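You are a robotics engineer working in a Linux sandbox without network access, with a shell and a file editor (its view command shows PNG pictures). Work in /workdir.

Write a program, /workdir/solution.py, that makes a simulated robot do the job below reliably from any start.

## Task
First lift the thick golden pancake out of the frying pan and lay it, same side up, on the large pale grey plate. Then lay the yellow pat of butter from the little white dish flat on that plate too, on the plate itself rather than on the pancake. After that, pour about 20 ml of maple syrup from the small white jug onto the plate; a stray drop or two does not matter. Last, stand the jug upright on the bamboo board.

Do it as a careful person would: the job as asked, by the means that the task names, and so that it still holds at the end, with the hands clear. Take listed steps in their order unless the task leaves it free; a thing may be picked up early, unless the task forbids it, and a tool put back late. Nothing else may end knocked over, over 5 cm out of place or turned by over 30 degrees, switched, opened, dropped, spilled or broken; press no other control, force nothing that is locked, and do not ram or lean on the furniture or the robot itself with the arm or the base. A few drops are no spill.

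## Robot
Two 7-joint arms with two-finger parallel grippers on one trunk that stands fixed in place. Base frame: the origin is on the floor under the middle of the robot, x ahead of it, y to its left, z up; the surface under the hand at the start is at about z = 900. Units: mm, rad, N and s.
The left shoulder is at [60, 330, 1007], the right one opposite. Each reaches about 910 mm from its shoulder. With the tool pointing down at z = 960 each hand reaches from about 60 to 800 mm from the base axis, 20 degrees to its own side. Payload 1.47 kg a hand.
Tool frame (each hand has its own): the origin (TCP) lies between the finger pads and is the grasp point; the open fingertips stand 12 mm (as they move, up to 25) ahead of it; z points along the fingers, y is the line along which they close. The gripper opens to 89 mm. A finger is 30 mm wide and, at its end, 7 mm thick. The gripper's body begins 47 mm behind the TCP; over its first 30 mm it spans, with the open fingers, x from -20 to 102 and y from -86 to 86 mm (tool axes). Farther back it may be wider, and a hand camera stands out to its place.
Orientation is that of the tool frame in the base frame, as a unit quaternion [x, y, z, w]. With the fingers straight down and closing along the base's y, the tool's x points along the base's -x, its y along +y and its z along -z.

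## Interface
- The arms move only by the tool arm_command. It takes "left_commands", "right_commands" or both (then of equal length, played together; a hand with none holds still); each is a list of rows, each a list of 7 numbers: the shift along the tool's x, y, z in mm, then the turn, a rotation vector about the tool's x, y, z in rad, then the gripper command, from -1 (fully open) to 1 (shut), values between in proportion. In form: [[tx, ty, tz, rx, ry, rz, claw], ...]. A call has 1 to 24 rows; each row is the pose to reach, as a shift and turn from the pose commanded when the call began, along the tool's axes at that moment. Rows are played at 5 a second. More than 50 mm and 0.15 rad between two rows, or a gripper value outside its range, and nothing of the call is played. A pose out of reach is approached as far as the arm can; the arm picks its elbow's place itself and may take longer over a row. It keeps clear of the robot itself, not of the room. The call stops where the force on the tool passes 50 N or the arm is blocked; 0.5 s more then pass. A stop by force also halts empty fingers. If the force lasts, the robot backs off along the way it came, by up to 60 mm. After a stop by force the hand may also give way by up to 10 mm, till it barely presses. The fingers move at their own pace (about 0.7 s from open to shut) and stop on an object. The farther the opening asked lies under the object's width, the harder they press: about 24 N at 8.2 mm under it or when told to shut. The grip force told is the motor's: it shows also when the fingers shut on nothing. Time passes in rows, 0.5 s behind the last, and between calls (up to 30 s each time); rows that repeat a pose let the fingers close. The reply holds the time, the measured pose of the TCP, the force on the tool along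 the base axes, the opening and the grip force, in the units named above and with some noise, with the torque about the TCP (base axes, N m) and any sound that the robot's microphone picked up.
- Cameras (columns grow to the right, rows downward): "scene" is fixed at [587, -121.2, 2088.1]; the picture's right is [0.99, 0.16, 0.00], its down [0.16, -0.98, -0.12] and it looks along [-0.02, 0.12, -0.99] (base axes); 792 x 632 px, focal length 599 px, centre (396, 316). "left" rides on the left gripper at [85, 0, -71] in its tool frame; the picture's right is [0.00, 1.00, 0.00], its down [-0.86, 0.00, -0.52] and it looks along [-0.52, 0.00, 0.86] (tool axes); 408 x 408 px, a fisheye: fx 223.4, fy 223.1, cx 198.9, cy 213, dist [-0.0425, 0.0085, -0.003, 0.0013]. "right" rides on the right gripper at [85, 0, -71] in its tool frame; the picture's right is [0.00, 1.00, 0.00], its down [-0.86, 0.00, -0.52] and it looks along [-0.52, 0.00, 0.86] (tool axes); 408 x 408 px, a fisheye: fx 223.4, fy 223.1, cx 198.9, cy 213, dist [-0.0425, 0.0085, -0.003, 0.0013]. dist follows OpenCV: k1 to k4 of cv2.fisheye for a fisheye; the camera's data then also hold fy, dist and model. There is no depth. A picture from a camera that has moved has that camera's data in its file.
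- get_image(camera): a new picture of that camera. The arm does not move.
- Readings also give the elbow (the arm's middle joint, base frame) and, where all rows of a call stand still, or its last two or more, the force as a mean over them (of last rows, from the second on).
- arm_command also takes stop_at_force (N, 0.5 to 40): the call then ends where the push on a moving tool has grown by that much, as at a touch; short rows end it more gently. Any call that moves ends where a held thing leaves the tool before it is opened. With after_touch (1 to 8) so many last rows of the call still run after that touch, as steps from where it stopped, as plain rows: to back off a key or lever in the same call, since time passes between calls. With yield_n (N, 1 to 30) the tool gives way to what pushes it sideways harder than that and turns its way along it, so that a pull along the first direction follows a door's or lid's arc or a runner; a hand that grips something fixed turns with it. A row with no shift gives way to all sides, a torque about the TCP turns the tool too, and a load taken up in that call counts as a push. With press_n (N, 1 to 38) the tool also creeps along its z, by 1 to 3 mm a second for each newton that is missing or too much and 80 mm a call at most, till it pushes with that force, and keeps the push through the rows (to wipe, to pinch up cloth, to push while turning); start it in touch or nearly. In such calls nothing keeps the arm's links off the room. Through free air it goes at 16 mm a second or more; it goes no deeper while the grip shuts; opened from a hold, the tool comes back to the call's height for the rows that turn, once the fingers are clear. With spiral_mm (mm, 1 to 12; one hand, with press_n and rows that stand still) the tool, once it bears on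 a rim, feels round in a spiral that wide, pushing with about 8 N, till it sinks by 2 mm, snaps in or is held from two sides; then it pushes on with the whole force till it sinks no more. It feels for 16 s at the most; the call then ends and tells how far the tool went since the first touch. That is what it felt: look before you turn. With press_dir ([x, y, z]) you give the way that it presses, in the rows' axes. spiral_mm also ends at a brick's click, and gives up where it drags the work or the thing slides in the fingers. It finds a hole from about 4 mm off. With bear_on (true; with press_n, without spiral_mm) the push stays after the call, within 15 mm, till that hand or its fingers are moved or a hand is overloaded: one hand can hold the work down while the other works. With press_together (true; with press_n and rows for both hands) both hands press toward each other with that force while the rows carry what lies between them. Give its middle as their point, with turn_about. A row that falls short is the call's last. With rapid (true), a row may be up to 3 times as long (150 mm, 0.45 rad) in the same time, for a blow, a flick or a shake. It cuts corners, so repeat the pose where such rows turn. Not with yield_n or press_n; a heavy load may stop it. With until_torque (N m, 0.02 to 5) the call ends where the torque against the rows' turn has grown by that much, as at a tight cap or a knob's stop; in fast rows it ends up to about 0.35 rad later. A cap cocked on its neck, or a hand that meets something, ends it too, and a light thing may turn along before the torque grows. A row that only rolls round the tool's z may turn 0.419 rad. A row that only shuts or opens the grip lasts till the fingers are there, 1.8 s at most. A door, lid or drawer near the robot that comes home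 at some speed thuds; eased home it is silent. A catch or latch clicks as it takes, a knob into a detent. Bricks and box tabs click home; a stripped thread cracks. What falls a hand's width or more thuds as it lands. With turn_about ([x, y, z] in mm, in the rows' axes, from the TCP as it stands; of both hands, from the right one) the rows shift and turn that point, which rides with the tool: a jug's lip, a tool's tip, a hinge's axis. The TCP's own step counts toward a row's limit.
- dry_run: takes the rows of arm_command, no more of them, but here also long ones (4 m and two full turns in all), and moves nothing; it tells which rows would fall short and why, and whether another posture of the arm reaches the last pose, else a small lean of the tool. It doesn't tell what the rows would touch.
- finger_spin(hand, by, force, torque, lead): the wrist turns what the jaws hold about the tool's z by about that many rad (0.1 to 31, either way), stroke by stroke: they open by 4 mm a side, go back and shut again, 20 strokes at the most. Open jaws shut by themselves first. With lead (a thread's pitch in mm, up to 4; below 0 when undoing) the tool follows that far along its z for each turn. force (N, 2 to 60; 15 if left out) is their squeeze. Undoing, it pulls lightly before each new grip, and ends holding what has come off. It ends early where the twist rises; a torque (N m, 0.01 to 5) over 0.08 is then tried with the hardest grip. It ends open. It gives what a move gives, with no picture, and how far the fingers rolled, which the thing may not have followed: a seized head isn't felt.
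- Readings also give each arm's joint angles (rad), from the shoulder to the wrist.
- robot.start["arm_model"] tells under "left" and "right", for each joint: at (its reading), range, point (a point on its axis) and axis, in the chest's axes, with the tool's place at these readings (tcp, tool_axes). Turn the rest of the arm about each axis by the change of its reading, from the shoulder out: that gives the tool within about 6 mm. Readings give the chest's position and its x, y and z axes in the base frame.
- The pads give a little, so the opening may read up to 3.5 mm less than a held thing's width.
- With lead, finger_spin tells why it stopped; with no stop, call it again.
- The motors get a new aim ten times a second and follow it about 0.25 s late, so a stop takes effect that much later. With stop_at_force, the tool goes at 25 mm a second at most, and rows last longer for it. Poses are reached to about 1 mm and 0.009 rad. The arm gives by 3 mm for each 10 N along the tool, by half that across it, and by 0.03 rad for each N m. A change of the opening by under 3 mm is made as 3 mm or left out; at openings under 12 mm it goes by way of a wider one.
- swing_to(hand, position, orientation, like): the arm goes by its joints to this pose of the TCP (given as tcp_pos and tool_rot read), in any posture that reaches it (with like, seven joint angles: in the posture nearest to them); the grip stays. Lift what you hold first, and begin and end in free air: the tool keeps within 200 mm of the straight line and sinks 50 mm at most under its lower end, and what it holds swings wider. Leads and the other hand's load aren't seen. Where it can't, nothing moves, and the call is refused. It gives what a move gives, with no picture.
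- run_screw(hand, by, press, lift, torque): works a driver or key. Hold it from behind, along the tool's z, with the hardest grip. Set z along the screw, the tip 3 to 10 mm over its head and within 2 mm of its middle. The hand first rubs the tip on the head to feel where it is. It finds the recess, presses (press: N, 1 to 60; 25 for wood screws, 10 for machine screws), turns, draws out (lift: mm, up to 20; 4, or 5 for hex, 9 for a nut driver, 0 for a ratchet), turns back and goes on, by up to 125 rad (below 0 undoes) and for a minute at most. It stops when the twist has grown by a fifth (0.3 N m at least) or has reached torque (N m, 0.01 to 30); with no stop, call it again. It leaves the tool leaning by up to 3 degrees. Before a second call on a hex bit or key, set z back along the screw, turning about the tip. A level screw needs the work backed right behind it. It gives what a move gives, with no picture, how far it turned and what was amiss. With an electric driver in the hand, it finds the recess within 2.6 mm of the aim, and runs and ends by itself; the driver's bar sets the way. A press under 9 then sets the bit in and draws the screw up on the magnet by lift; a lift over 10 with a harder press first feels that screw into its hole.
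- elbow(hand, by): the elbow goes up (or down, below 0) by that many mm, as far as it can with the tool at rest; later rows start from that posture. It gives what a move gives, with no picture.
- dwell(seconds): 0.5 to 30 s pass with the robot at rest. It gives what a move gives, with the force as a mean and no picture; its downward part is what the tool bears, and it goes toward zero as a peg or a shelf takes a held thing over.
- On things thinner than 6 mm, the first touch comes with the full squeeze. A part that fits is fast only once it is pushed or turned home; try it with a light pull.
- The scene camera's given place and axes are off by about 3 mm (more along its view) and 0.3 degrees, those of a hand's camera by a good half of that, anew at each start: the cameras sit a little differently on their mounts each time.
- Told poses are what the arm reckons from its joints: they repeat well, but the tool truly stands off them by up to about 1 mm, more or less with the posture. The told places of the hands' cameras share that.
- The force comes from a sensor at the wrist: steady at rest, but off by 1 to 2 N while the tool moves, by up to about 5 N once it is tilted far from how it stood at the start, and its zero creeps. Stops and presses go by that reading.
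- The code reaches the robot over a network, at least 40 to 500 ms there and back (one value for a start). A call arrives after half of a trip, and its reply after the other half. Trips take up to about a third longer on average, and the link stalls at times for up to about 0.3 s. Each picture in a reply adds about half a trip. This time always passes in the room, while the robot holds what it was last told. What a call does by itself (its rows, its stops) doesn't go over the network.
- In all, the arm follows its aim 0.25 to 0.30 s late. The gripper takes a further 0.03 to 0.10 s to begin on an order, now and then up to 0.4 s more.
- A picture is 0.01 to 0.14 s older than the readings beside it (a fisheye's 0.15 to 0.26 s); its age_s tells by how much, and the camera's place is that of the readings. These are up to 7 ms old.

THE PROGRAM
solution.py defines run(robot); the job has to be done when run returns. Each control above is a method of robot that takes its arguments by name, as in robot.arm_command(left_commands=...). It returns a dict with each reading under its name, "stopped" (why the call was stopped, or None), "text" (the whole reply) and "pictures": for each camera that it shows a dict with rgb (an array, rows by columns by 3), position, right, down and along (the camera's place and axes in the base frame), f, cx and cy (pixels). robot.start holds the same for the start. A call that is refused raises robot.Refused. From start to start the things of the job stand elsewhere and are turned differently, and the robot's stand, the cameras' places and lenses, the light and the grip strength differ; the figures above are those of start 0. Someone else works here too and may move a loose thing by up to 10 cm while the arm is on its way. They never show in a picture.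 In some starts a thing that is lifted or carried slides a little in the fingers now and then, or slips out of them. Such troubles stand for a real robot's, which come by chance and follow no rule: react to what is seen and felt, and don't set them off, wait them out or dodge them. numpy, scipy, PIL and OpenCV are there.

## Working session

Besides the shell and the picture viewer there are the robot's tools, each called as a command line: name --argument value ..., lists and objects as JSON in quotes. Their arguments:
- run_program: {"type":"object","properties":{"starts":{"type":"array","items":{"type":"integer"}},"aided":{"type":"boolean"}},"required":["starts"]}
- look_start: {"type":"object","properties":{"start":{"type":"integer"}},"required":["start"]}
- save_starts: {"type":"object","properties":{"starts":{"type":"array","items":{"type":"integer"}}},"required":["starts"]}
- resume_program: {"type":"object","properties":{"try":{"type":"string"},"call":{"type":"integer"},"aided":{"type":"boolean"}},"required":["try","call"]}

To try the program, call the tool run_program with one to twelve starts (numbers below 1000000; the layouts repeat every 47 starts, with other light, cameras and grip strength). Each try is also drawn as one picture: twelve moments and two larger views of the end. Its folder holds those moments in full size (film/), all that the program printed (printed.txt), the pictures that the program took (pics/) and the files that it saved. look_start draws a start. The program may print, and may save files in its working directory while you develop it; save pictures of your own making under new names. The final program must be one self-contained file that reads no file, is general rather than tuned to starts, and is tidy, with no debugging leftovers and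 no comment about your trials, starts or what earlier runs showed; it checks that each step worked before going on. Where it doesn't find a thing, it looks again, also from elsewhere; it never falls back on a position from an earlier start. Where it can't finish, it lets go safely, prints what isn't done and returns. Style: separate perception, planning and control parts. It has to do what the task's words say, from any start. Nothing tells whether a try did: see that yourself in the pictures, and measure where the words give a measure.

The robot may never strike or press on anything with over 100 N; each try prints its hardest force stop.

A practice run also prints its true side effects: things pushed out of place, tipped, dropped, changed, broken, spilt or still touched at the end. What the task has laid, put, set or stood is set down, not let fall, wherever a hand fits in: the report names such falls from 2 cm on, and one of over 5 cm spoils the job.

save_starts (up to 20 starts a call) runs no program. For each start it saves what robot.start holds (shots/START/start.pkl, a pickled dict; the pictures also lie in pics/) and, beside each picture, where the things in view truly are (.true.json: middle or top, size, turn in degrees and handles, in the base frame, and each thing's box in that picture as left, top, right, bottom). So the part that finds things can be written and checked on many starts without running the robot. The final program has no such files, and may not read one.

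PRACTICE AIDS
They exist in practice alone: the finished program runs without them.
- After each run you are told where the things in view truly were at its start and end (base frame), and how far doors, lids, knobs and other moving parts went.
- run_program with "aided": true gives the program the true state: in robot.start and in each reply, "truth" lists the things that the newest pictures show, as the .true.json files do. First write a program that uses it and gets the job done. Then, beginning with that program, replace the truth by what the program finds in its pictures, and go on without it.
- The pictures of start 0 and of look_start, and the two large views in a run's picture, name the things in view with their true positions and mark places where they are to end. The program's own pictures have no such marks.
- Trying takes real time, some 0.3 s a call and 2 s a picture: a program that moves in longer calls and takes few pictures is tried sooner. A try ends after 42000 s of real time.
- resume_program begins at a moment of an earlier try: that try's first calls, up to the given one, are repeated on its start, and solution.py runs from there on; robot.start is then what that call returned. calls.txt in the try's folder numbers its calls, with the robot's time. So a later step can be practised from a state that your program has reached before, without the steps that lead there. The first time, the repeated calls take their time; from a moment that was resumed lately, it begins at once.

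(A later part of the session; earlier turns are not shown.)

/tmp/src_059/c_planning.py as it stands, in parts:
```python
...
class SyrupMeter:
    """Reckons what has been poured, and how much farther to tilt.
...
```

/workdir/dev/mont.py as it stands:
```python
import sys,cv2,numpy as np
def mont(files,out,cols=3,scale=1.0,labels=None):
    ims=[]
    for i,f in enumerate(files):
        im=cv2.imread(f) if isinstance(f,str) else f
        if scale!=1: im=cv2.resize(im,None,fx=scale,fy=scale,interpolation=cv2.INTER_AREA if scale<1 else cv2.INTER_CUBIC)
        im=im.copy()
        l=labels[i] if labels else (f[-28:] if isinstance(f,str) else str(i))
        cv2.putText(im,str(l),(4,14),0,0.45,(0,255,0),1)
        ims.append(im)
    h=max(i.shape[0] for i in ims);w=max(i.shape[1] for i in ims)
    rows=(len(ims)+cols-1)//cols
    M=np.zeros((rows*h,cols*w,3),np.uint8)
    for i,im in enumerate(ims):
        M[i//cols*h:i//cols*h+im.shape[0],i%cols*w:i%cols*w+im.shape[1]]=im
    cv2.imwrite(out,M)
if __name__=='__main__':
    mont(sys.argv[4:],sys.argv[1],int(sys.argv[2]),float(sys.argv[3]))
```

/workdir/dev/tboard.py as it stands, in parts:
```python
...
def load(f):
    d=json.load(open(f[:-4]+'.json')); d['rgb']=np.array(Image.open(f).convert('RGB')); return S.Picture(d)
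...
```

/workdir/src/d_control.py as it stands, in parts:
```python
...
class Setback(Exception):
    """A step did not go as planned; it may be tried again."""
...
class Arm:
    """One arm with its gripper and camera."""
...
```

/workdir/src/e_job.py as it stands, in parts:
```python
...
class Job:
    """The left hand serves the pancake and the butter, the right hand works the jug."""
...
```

```bash
cd /workdir; python3 - <<'EOF'
import cv2,glob,sys
sys.path.insert(0,'dev')
from mont import mont
ds=sorted(glob.glob('runs/063_*'))
im=cv2.imread(ds[0]+'/film.png'); print(im.shape)
print([cv2.imread(f).shape for f in sorted(glob.glob(ds[0]+'/film/*'))][-1])
EOF
cat src/x_dump.py build.sh; cat src/z_debug.py
```

```text
(1000, 1280, 3)
(400, 640, 3)
def _dump(self):
    arm = self.right
    if not arm.load: self.pick_jug()
    spot = np.array([430., -230.])
    def t(a): return pour_pose(arm.load, spot, arm.shoulder, np.radians(a))
    arm.move(t(15).raised(50), pace=STEADY)
    arm.move(*[t(a) for a in range(20, 100, 4)], pace=STEADY); self.robot.dwell(seconds=3.0)
    with suppress(Setback): arm.move(*[t(a) for a in range(100, 133, 4)], pace=STEADY)
    self.robot.dwell(seconds=10.0); arm.picture()
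    arm.move(*[t(a) for a in range(128, 0, -4)], pace=STEADY)
    raise SystemExit
Job.stand_jug = _dump
_run2 = run
def run(robot):
    with suppress(SystemExit): _run2(robot)
cd /workdir/src; cat a_head.py b_perception.py c_planning.py d_control.py e_job.py > ../solution.py
[ "$1" = final ] || cat z_debug.py $1 >> ../solution.py
cd ..; python -c "import solution"


# ---- development log (not part of the final program)
import pickle as _pickle, time as _time, sys as _sys
_plain_run = run
class _Spy:
    def __init__(s, robot):
        s._r = robot; s.start = robot.start; s.Refused = robot.Refused; s.n = 0; s.last = robot.start
        s.log = open('log.txt', 'w', buffering=1); s.calls = 0
    def __getattr__(s, name):
        def call(**kw):
            f = _sys._getframe(1); st = []
            while f:
                if f.f_code.co_name not in ('play', 'move', 'run', 'attempt', '<lambda>', '<module>', 'picture', 'whole_picture', 'watch', 'locate', 'w') and f.f_globals is globals(): st.append(f.f_code.co_name)
                f = f.f_back
            o = getattr(s._r, name)(**kw); s.calls += 1
            if name == 'get_image':
                c = kw['camera']; p = dict(o['pictures'][c]); p['truth'] = o.get('truth')
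                p['read'] = {k: v for k, v in s.last.items() if k not in ('pictures', 'text', 'truth')}
                _pickle.dump(p, open(f'p{s.n:03d}_{c}_{st[0]}.pkl', 'wb'))
                t = o.get('truth') or []
                t = t.get('things', t) if isinstance(t, dict) else t
                T = ' '.join(f"{x['name'].split()[-1]}={','.join(str(int(v)) for v in x['centre'])}" + (f"/{x['tilt']}" if 'jug' in x['name'] else '') for x in t if x['name'] in ('golden pancake', 'butter pat', 'syrup jug', 'serving plate'))
                print(f"{s.calls} PIC {s.n} {c} {T}", file=s.log); s.n += 1
            elif name == 'dry_run':
                print(s.calls, 'dry', o['text'][:70].replace('\n', ' '), file=s.log)
            else:
                s.last = o; h = kw.get('hand') or ('left' if 'left_commands' in kw else 'right')
                extra = [l for l in o['text'].split('\n') if l and not l.startswith(('left', 'right', 'chest', 'clock', 'stopped'))]
                print(s.calls, o['clock'], '<'.join(st[:2]), h[0], *np.round(o[h + '_tcp_pos']).astype(int), 'Fz', o[h + '_force'][2], 'gap', o[h + '_finger_gap'], o[h + '_grasp_force'], (o[h + '_ft_torque'] if h == 'right' else ''), (o['stopped'] or '')[28:62], *[e[:80] for e in extra], file=s.log)
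            return o
        return call
def run(robot):
    spy = _Spy(robot); G = globals()
    def logged(name):
        g = G[name]
        def w(*a, **k):
            t = _time.process_time(); r = g(*a, **k)
            print('   ', name, (f'{r.xy[0]:.1f} {r.xy[1]:.1f} {r.z:.0f} yaw {np.degrees(r.yaw):.0f}' if isinstance(r, Sighting) else r), getattr(w, 'q', ''), f'{_time.process_time() - t:.2f}s', file=spy.log)
            return r
        G[name] = w
    for n in ('find_plate', 'find_dish', 'find_pancake', 'find_butter', 'find_jug', 'puddle_volume', 'jug_spot', 'camera_offset'): logged(n)
    u = SyrupMeter.update
    def update(m, tilt, area):
        u(m, tilt, area); print(f'    METER {np.degrees(tilt):.1f} {area:.1f} {m.poured:.1f}', file=spy.log)
    SyrupMeter.update = update
    _plain_run(spy)
```

View /workdir/runs/063_start652984/film.png

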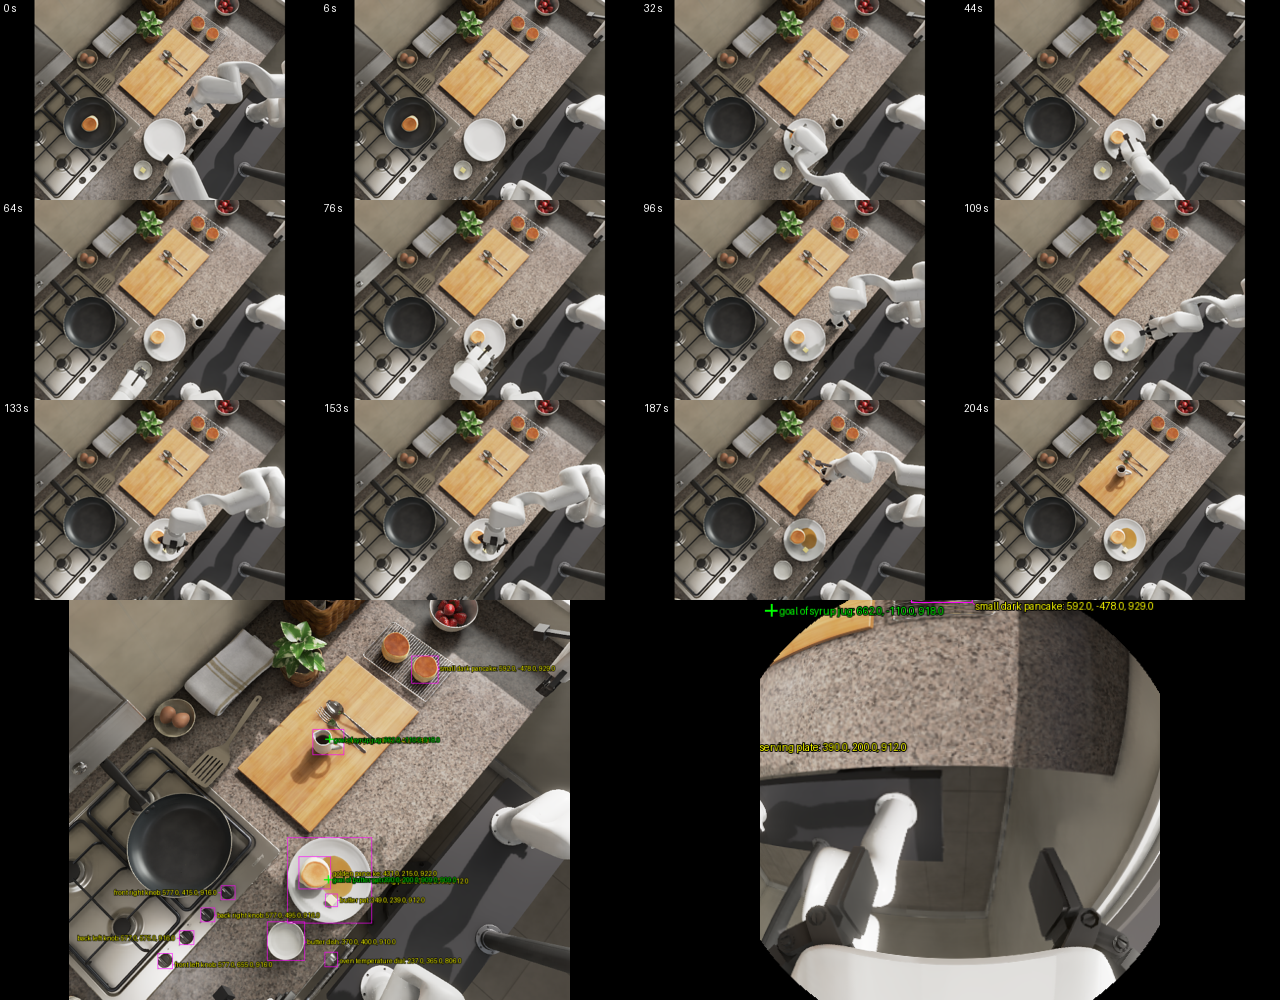

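```bash
cd /workdir; python3 - <<'EOF'
import cv2,glob,sys
sys.path.insert(0,'dev')
from mont import mont
ds=sorted(glob.glob('runs/063_*'))
ims=[cv2.imread(sorted(glob.glob(d+'/film/*'))[-1])[:,70:570] for d in ds]
mont(ims,'/tmp/end063.png',4,1.0,[d[14:] for d in ds])
EOF
cat > src/x_react.py <<'EOF'
# Feeds the program false reports, so that its reactions run: nothing is done to the jug itself.
_play, _update = Arm.play, SyrupMeter.update
_S = dict(held=0, looks=0, fake_gap=False)
def _fake_play(self, rows, touch=None):
    r = _play(self, rows, touch)
    if self.side == 'right' and self.load:
        _S['held'] += 1
        if _S['held'] == 2:
            self.slipped = True
            raise Setback("the load slipped (pretended)")
    return r
Arm.play = _fake_play
_measure = Job.measure_puddle
def _fake_measure(self, spot):
    v = _measure(self, spot)
    if v > 4 and not _S['fake_gap']:
        _S['fake_gap'] = True
        self.right.load = replace(self.right.load, gap=self.right.load.gap + 10)
    return v
Job.measure_puddle = _fake_measure
EOF
bash build.sh x_react.py
```

```text
(no output)
```

View /tmp/end063.png

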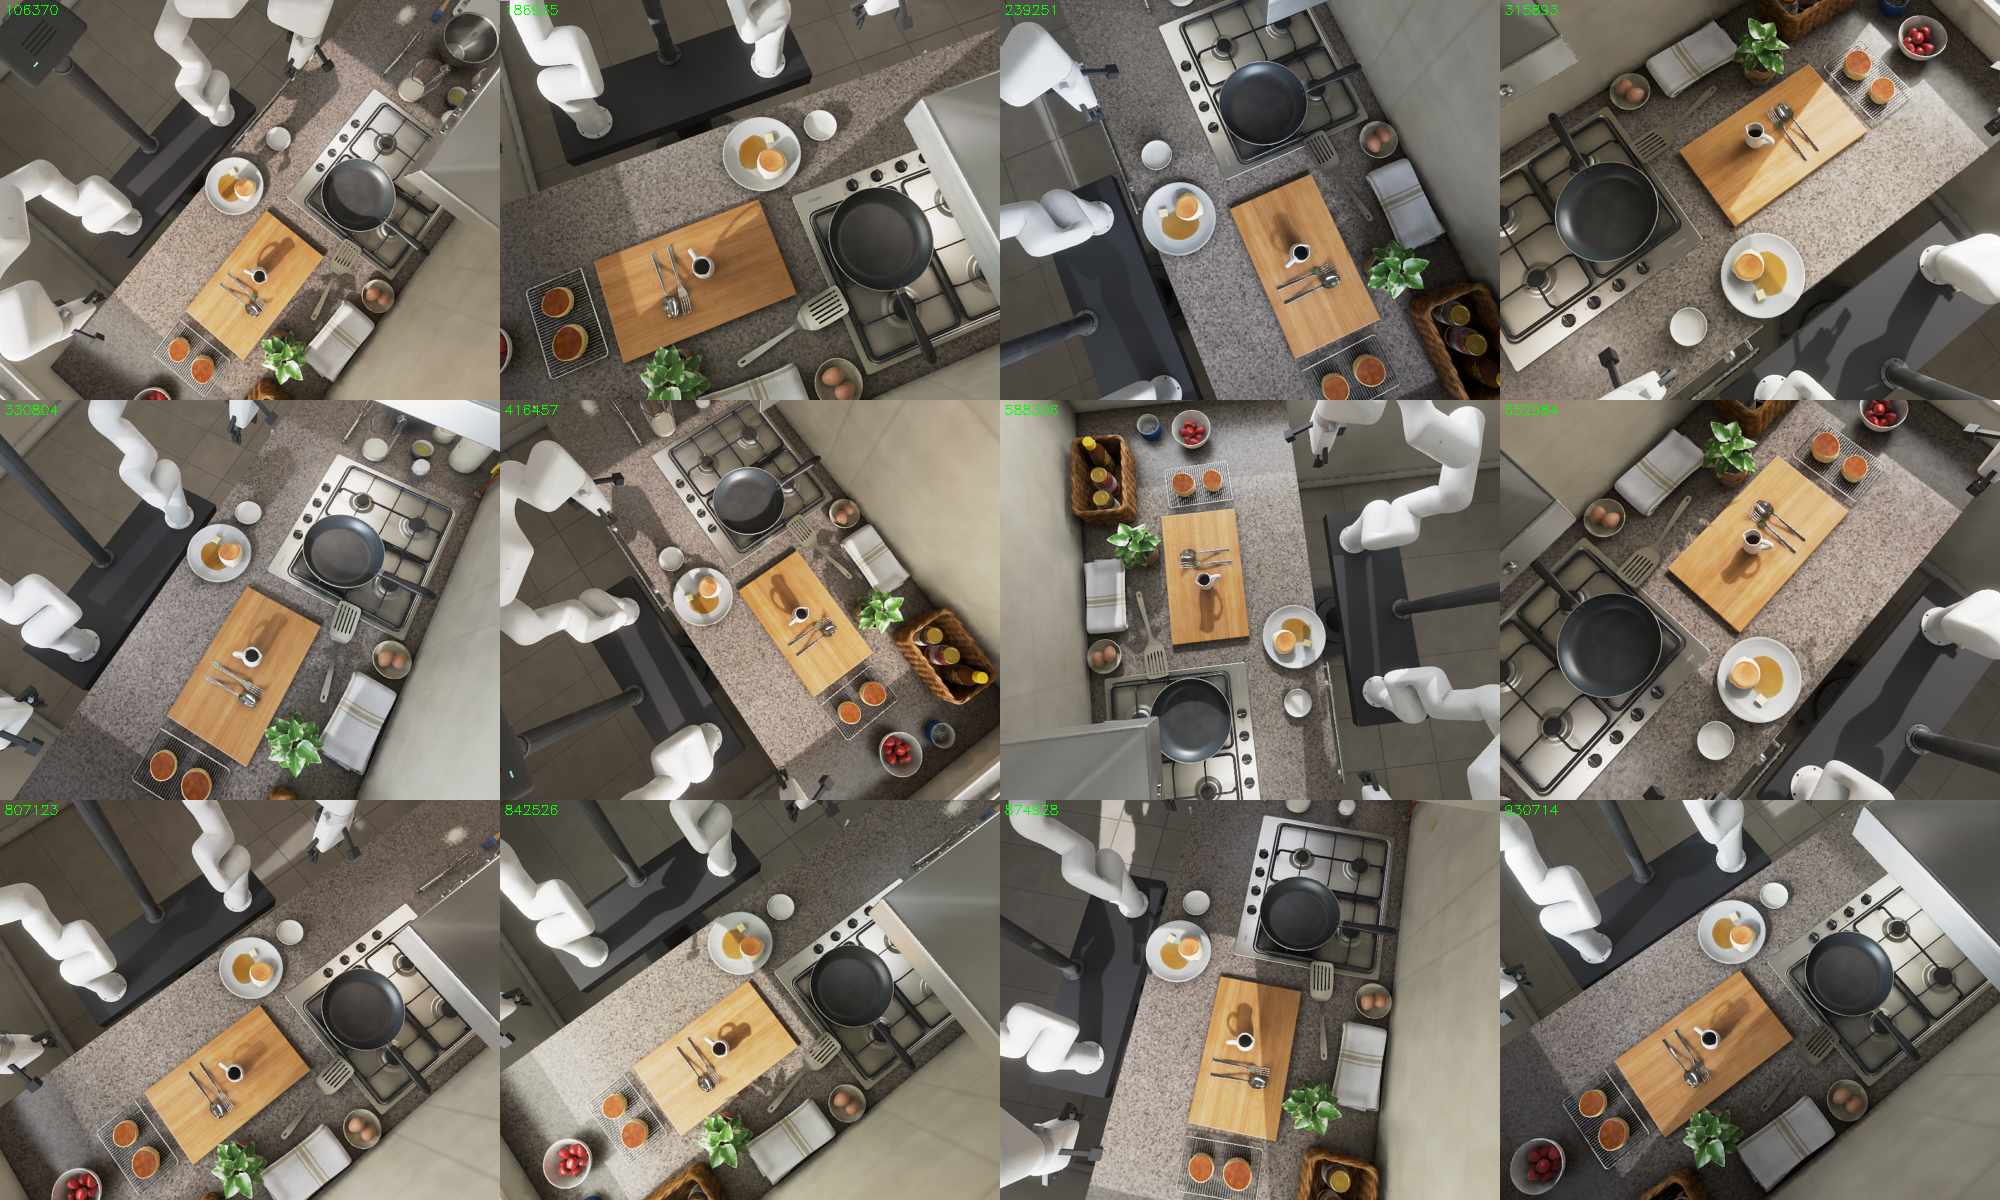

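run_program --starts '[874928,842526]' --aided true

```text
start 874928: the program ran to its end; ended at 295 s after 185 calls; force stops 0; side effects: none; picture: runs/064_start874928/film.png
truly, at the start (base frame, mm): golden pancake middle [749.0, 309.0, 960.0]; serving plate middle [350.0, 103.0, 912.0], turned -6.0 degrees; butter pat middle [370.0, 300.0, 914.0]; syrup jug middle [353.0, -185.0, 940.0], turned -144.0 degrees; bamboo board top [662.0, -210.0, 918.0], turned -90.0 degrees; butter dish middle [370.0, 300.0, 910.0], turned -90.0 degrees; front right knob middle [577.0, 315.0, 916.0], turned to 0.0 degrees (shut 0.0, open 160.0); back right knob middle [577.0, 395.0, 916.0], turned to 0.0 degrees (shut 0.0, open 160.0); back left knob middle [577.0, 475.0, 916.0], turned to 0.0 degrees (shut 0.0, open 160.0); top kitchen unit drawer middle [497.0, -142.0, 778.0], slid to 0.0 (shut 0.0, open 475.0); front left knob middle [577.0, 555.0, 916.0], turned to 0.0 degrees (shut 0.0, open 160.0); oven temperature dial middle [237.0, 265.0, 806.0], turned to 0.0 degrees (shut 0.0, open 260.0)
truly, at the end (base frame, mm): golden pancake middle [393.0, 117.0, 922.0]; serving plate middle [350.0, 103.0, 912.0], turned -6.0 degrees; butter pat middle [311.0, 146.0, 912.0]; syrup jug middle [634.0, -177.0, 958.0], turned -167.0 degrees; bamboo board top [662.0, -210.0, 918.0], turned -90.0 degrees; butter dish middle [370.0, 300.0, 910.0], turned -90.0 degrees; back left knob middle [577.0, 475.0, 916.0], turned to 0.0 degrees (shut 0.0, open 160.0); front left knob middle [577.0, 555.0, 916.0], turned to 0.0 degrees (shut 0.0, open 160.0); small dark pancake middle [592.0, -578.0, 929.0]; back right knob middle [577.0, 395.0, 916.0],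 turned to 0.0 degrees (shut 0.0, open 160.0); front right knob middle [577.0, 315.0, 916.0], turned to 0.0 degrees (shut 0.0, open 160.0)
truly, parts that move: front right knob turns from 0 (shut) to 160 (open) degrees: 0 at the start, 0 to 0 on the way, 0 at the end; back right knob turns from 0 (shut) to 160 (open) degrees: 0 at the start, 0 to 0 on the way, 0 at the end; back left knob turns from 0 (shut) to 160 (open) degrees: 0 at the start, 0 to 0 on the way, 0 at the end; top kitchen unit drawer slides from 0 (shut) to 475 (open) mm: 0 at the start, 0 to 0 on the way, 0 at the end; front left knob turns from 0 (shut) to 160 (open) degrees: 0 at the start, 0 to 0 on the way, 0 at the end; oven temperature dial turns from 0 (shut) to 260 (open) degrees: 0 at the start, 0 to 0 on the way, 0 at the end; oven mode dial turns from 0 (shut) to 270 (open) degrees: 0 at the start, 0 to 0 on the way, 0 at the end; second kitchen unit drawer slides from 0 (shut) to 475 (open) mm: 0 at the start, 0 to 0 on the way, 0 at the end
Could not pour the syrup at this attempt: the load slipped (pretended)
Could not pour the syrup at this attempt: the jug has slid in the fingers
Poured about 20 ml of syrup.
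All done.

start 842526: the program ran to its end; ended at 322 s after 200 calls; force stops 0; side effects: none; picture: runs/064_start842526/film.png
truly, at the start (base frame, mm): golden pancake middle [799.0, 359.0, 960.0]; serving plate middle [440.0, 150.0, 912.0], turned -90.0 degrees; butter pat middle [420.0, 350.0, 914.0]; syrup jug middle [391.0, -166.0, 940.0], turned 63.0 degrees; bamboo board top [712.0, -160.0, 918.0], turned -90.0 degrees; butter dish middle [420.0, 350.0, 910.0], turned -90.0 degrees; oven temperature dial middle [287.0, 315.0, 806.0], turned to 0.0 degrees (shut 0.0, open 260.0)
truly, at the end (base frame, mm): golden pancake middle [482.0, 169.0, 922.0]; serving plate middle [440.0, 150.0, 912.0], turned -90.0 degrees; butter pat middle [399.0, 189.0, 912.0]; syrup jug middle [689.0, -138.0, 958.0], turned -157.0 degrees; bamboo board top [712.0, -160.0, 918.0], turned -90.0 degrees; butter dish middle [420.0, 350.0, 910.0], turned -90.0 degrees; back left knob middle [627.0, 525.0, 916.0], turned to 0.0 degrees (shut 0.0, open 160.0); oven temperature dial middle [287.0, 315.0, 806.0], turned to 0.0 degrees (shut 0.0, open 260.0); back right knob middle [627.0, 445.0, 916.0], turned to 0.0 degrees (shut 0.0, open 160.0); small dark pancake middle [642.0, -528.0, 929.0]; front left knob middle [627.0, 605.0, 916.0], turned to 0.0 degrees (shut 0.0, open 160.0)
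truly, parts that move: oven temperature dial turns from 0 (shut) to 260 (open) degrees: 0 at the start, 0 to 0 on the way, 0 at the end; oven mode dial turns from 0 (shut) to 270 (open) degrees: 0 at the start, 0 to 0 on the way, 0 at the end; back left knob turns from 0 (shut) to 160 (open) degrees: 0 at the start, 0 to 0 on the way, 0 at the end; back right knob turns from 0 (shut) to 160 (open) degrees: 0 at the start, 0 to 0 on the way, 0 at the end; front left knob turns from 0 (shut) to 160 (open) degrees: 0 at the start, 0 to 0 on the way, 0 at the end; front right knob turns from 0 (shut) to 160 (open) degrees: 0 at the start, 0 to 0 on the way, 0 at the end; top kitchen unit drawer slides from 0 (shut) to 475 (open) mm: 0 at the start, 0 to 0 on the way, 0 at the end
Could not pour the syrup at this attempt: the load slipped (pretended)
Could not pour the syrup at this attempt: the jug has slid in the fingers
Poured about 20 ml of syrup.
All done.
```

```bash
cd /workdir; bash build.sh final; cmp solution.py /tmp/sol_063.py && echo "clean file restored"; grep -nE "truth|open\(|pickle|pretend|_Spy|start[0-9]" solution.py; grep -h METER runs/064_start874928/log.txt | tr -s ' ' | tr '\n' ';'
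```

```text
clean file restored
 METER 15.0 0.0 2.4; METER 3.0 0.0 2.4; METER 3.0 0.0 2.4; METER 3.0 0.0 2.4; METER 3.0 0.0 2.4; METER 3.0 0.0 2.4; METER 3.0 4.7 8.4; METER 15.0 5.1 8.5; METER 3.0 5.2 8.2; METER 3.0 5.2 8.0; METER 3.0 5.3 7.9; METER 3.0 5.3 7.8; METER 3.0 5.4 8.0; METER 3.0 5.6 8.2; METER 3.0 12.0 14.8; METER 2.3 16.4 19.5;
```

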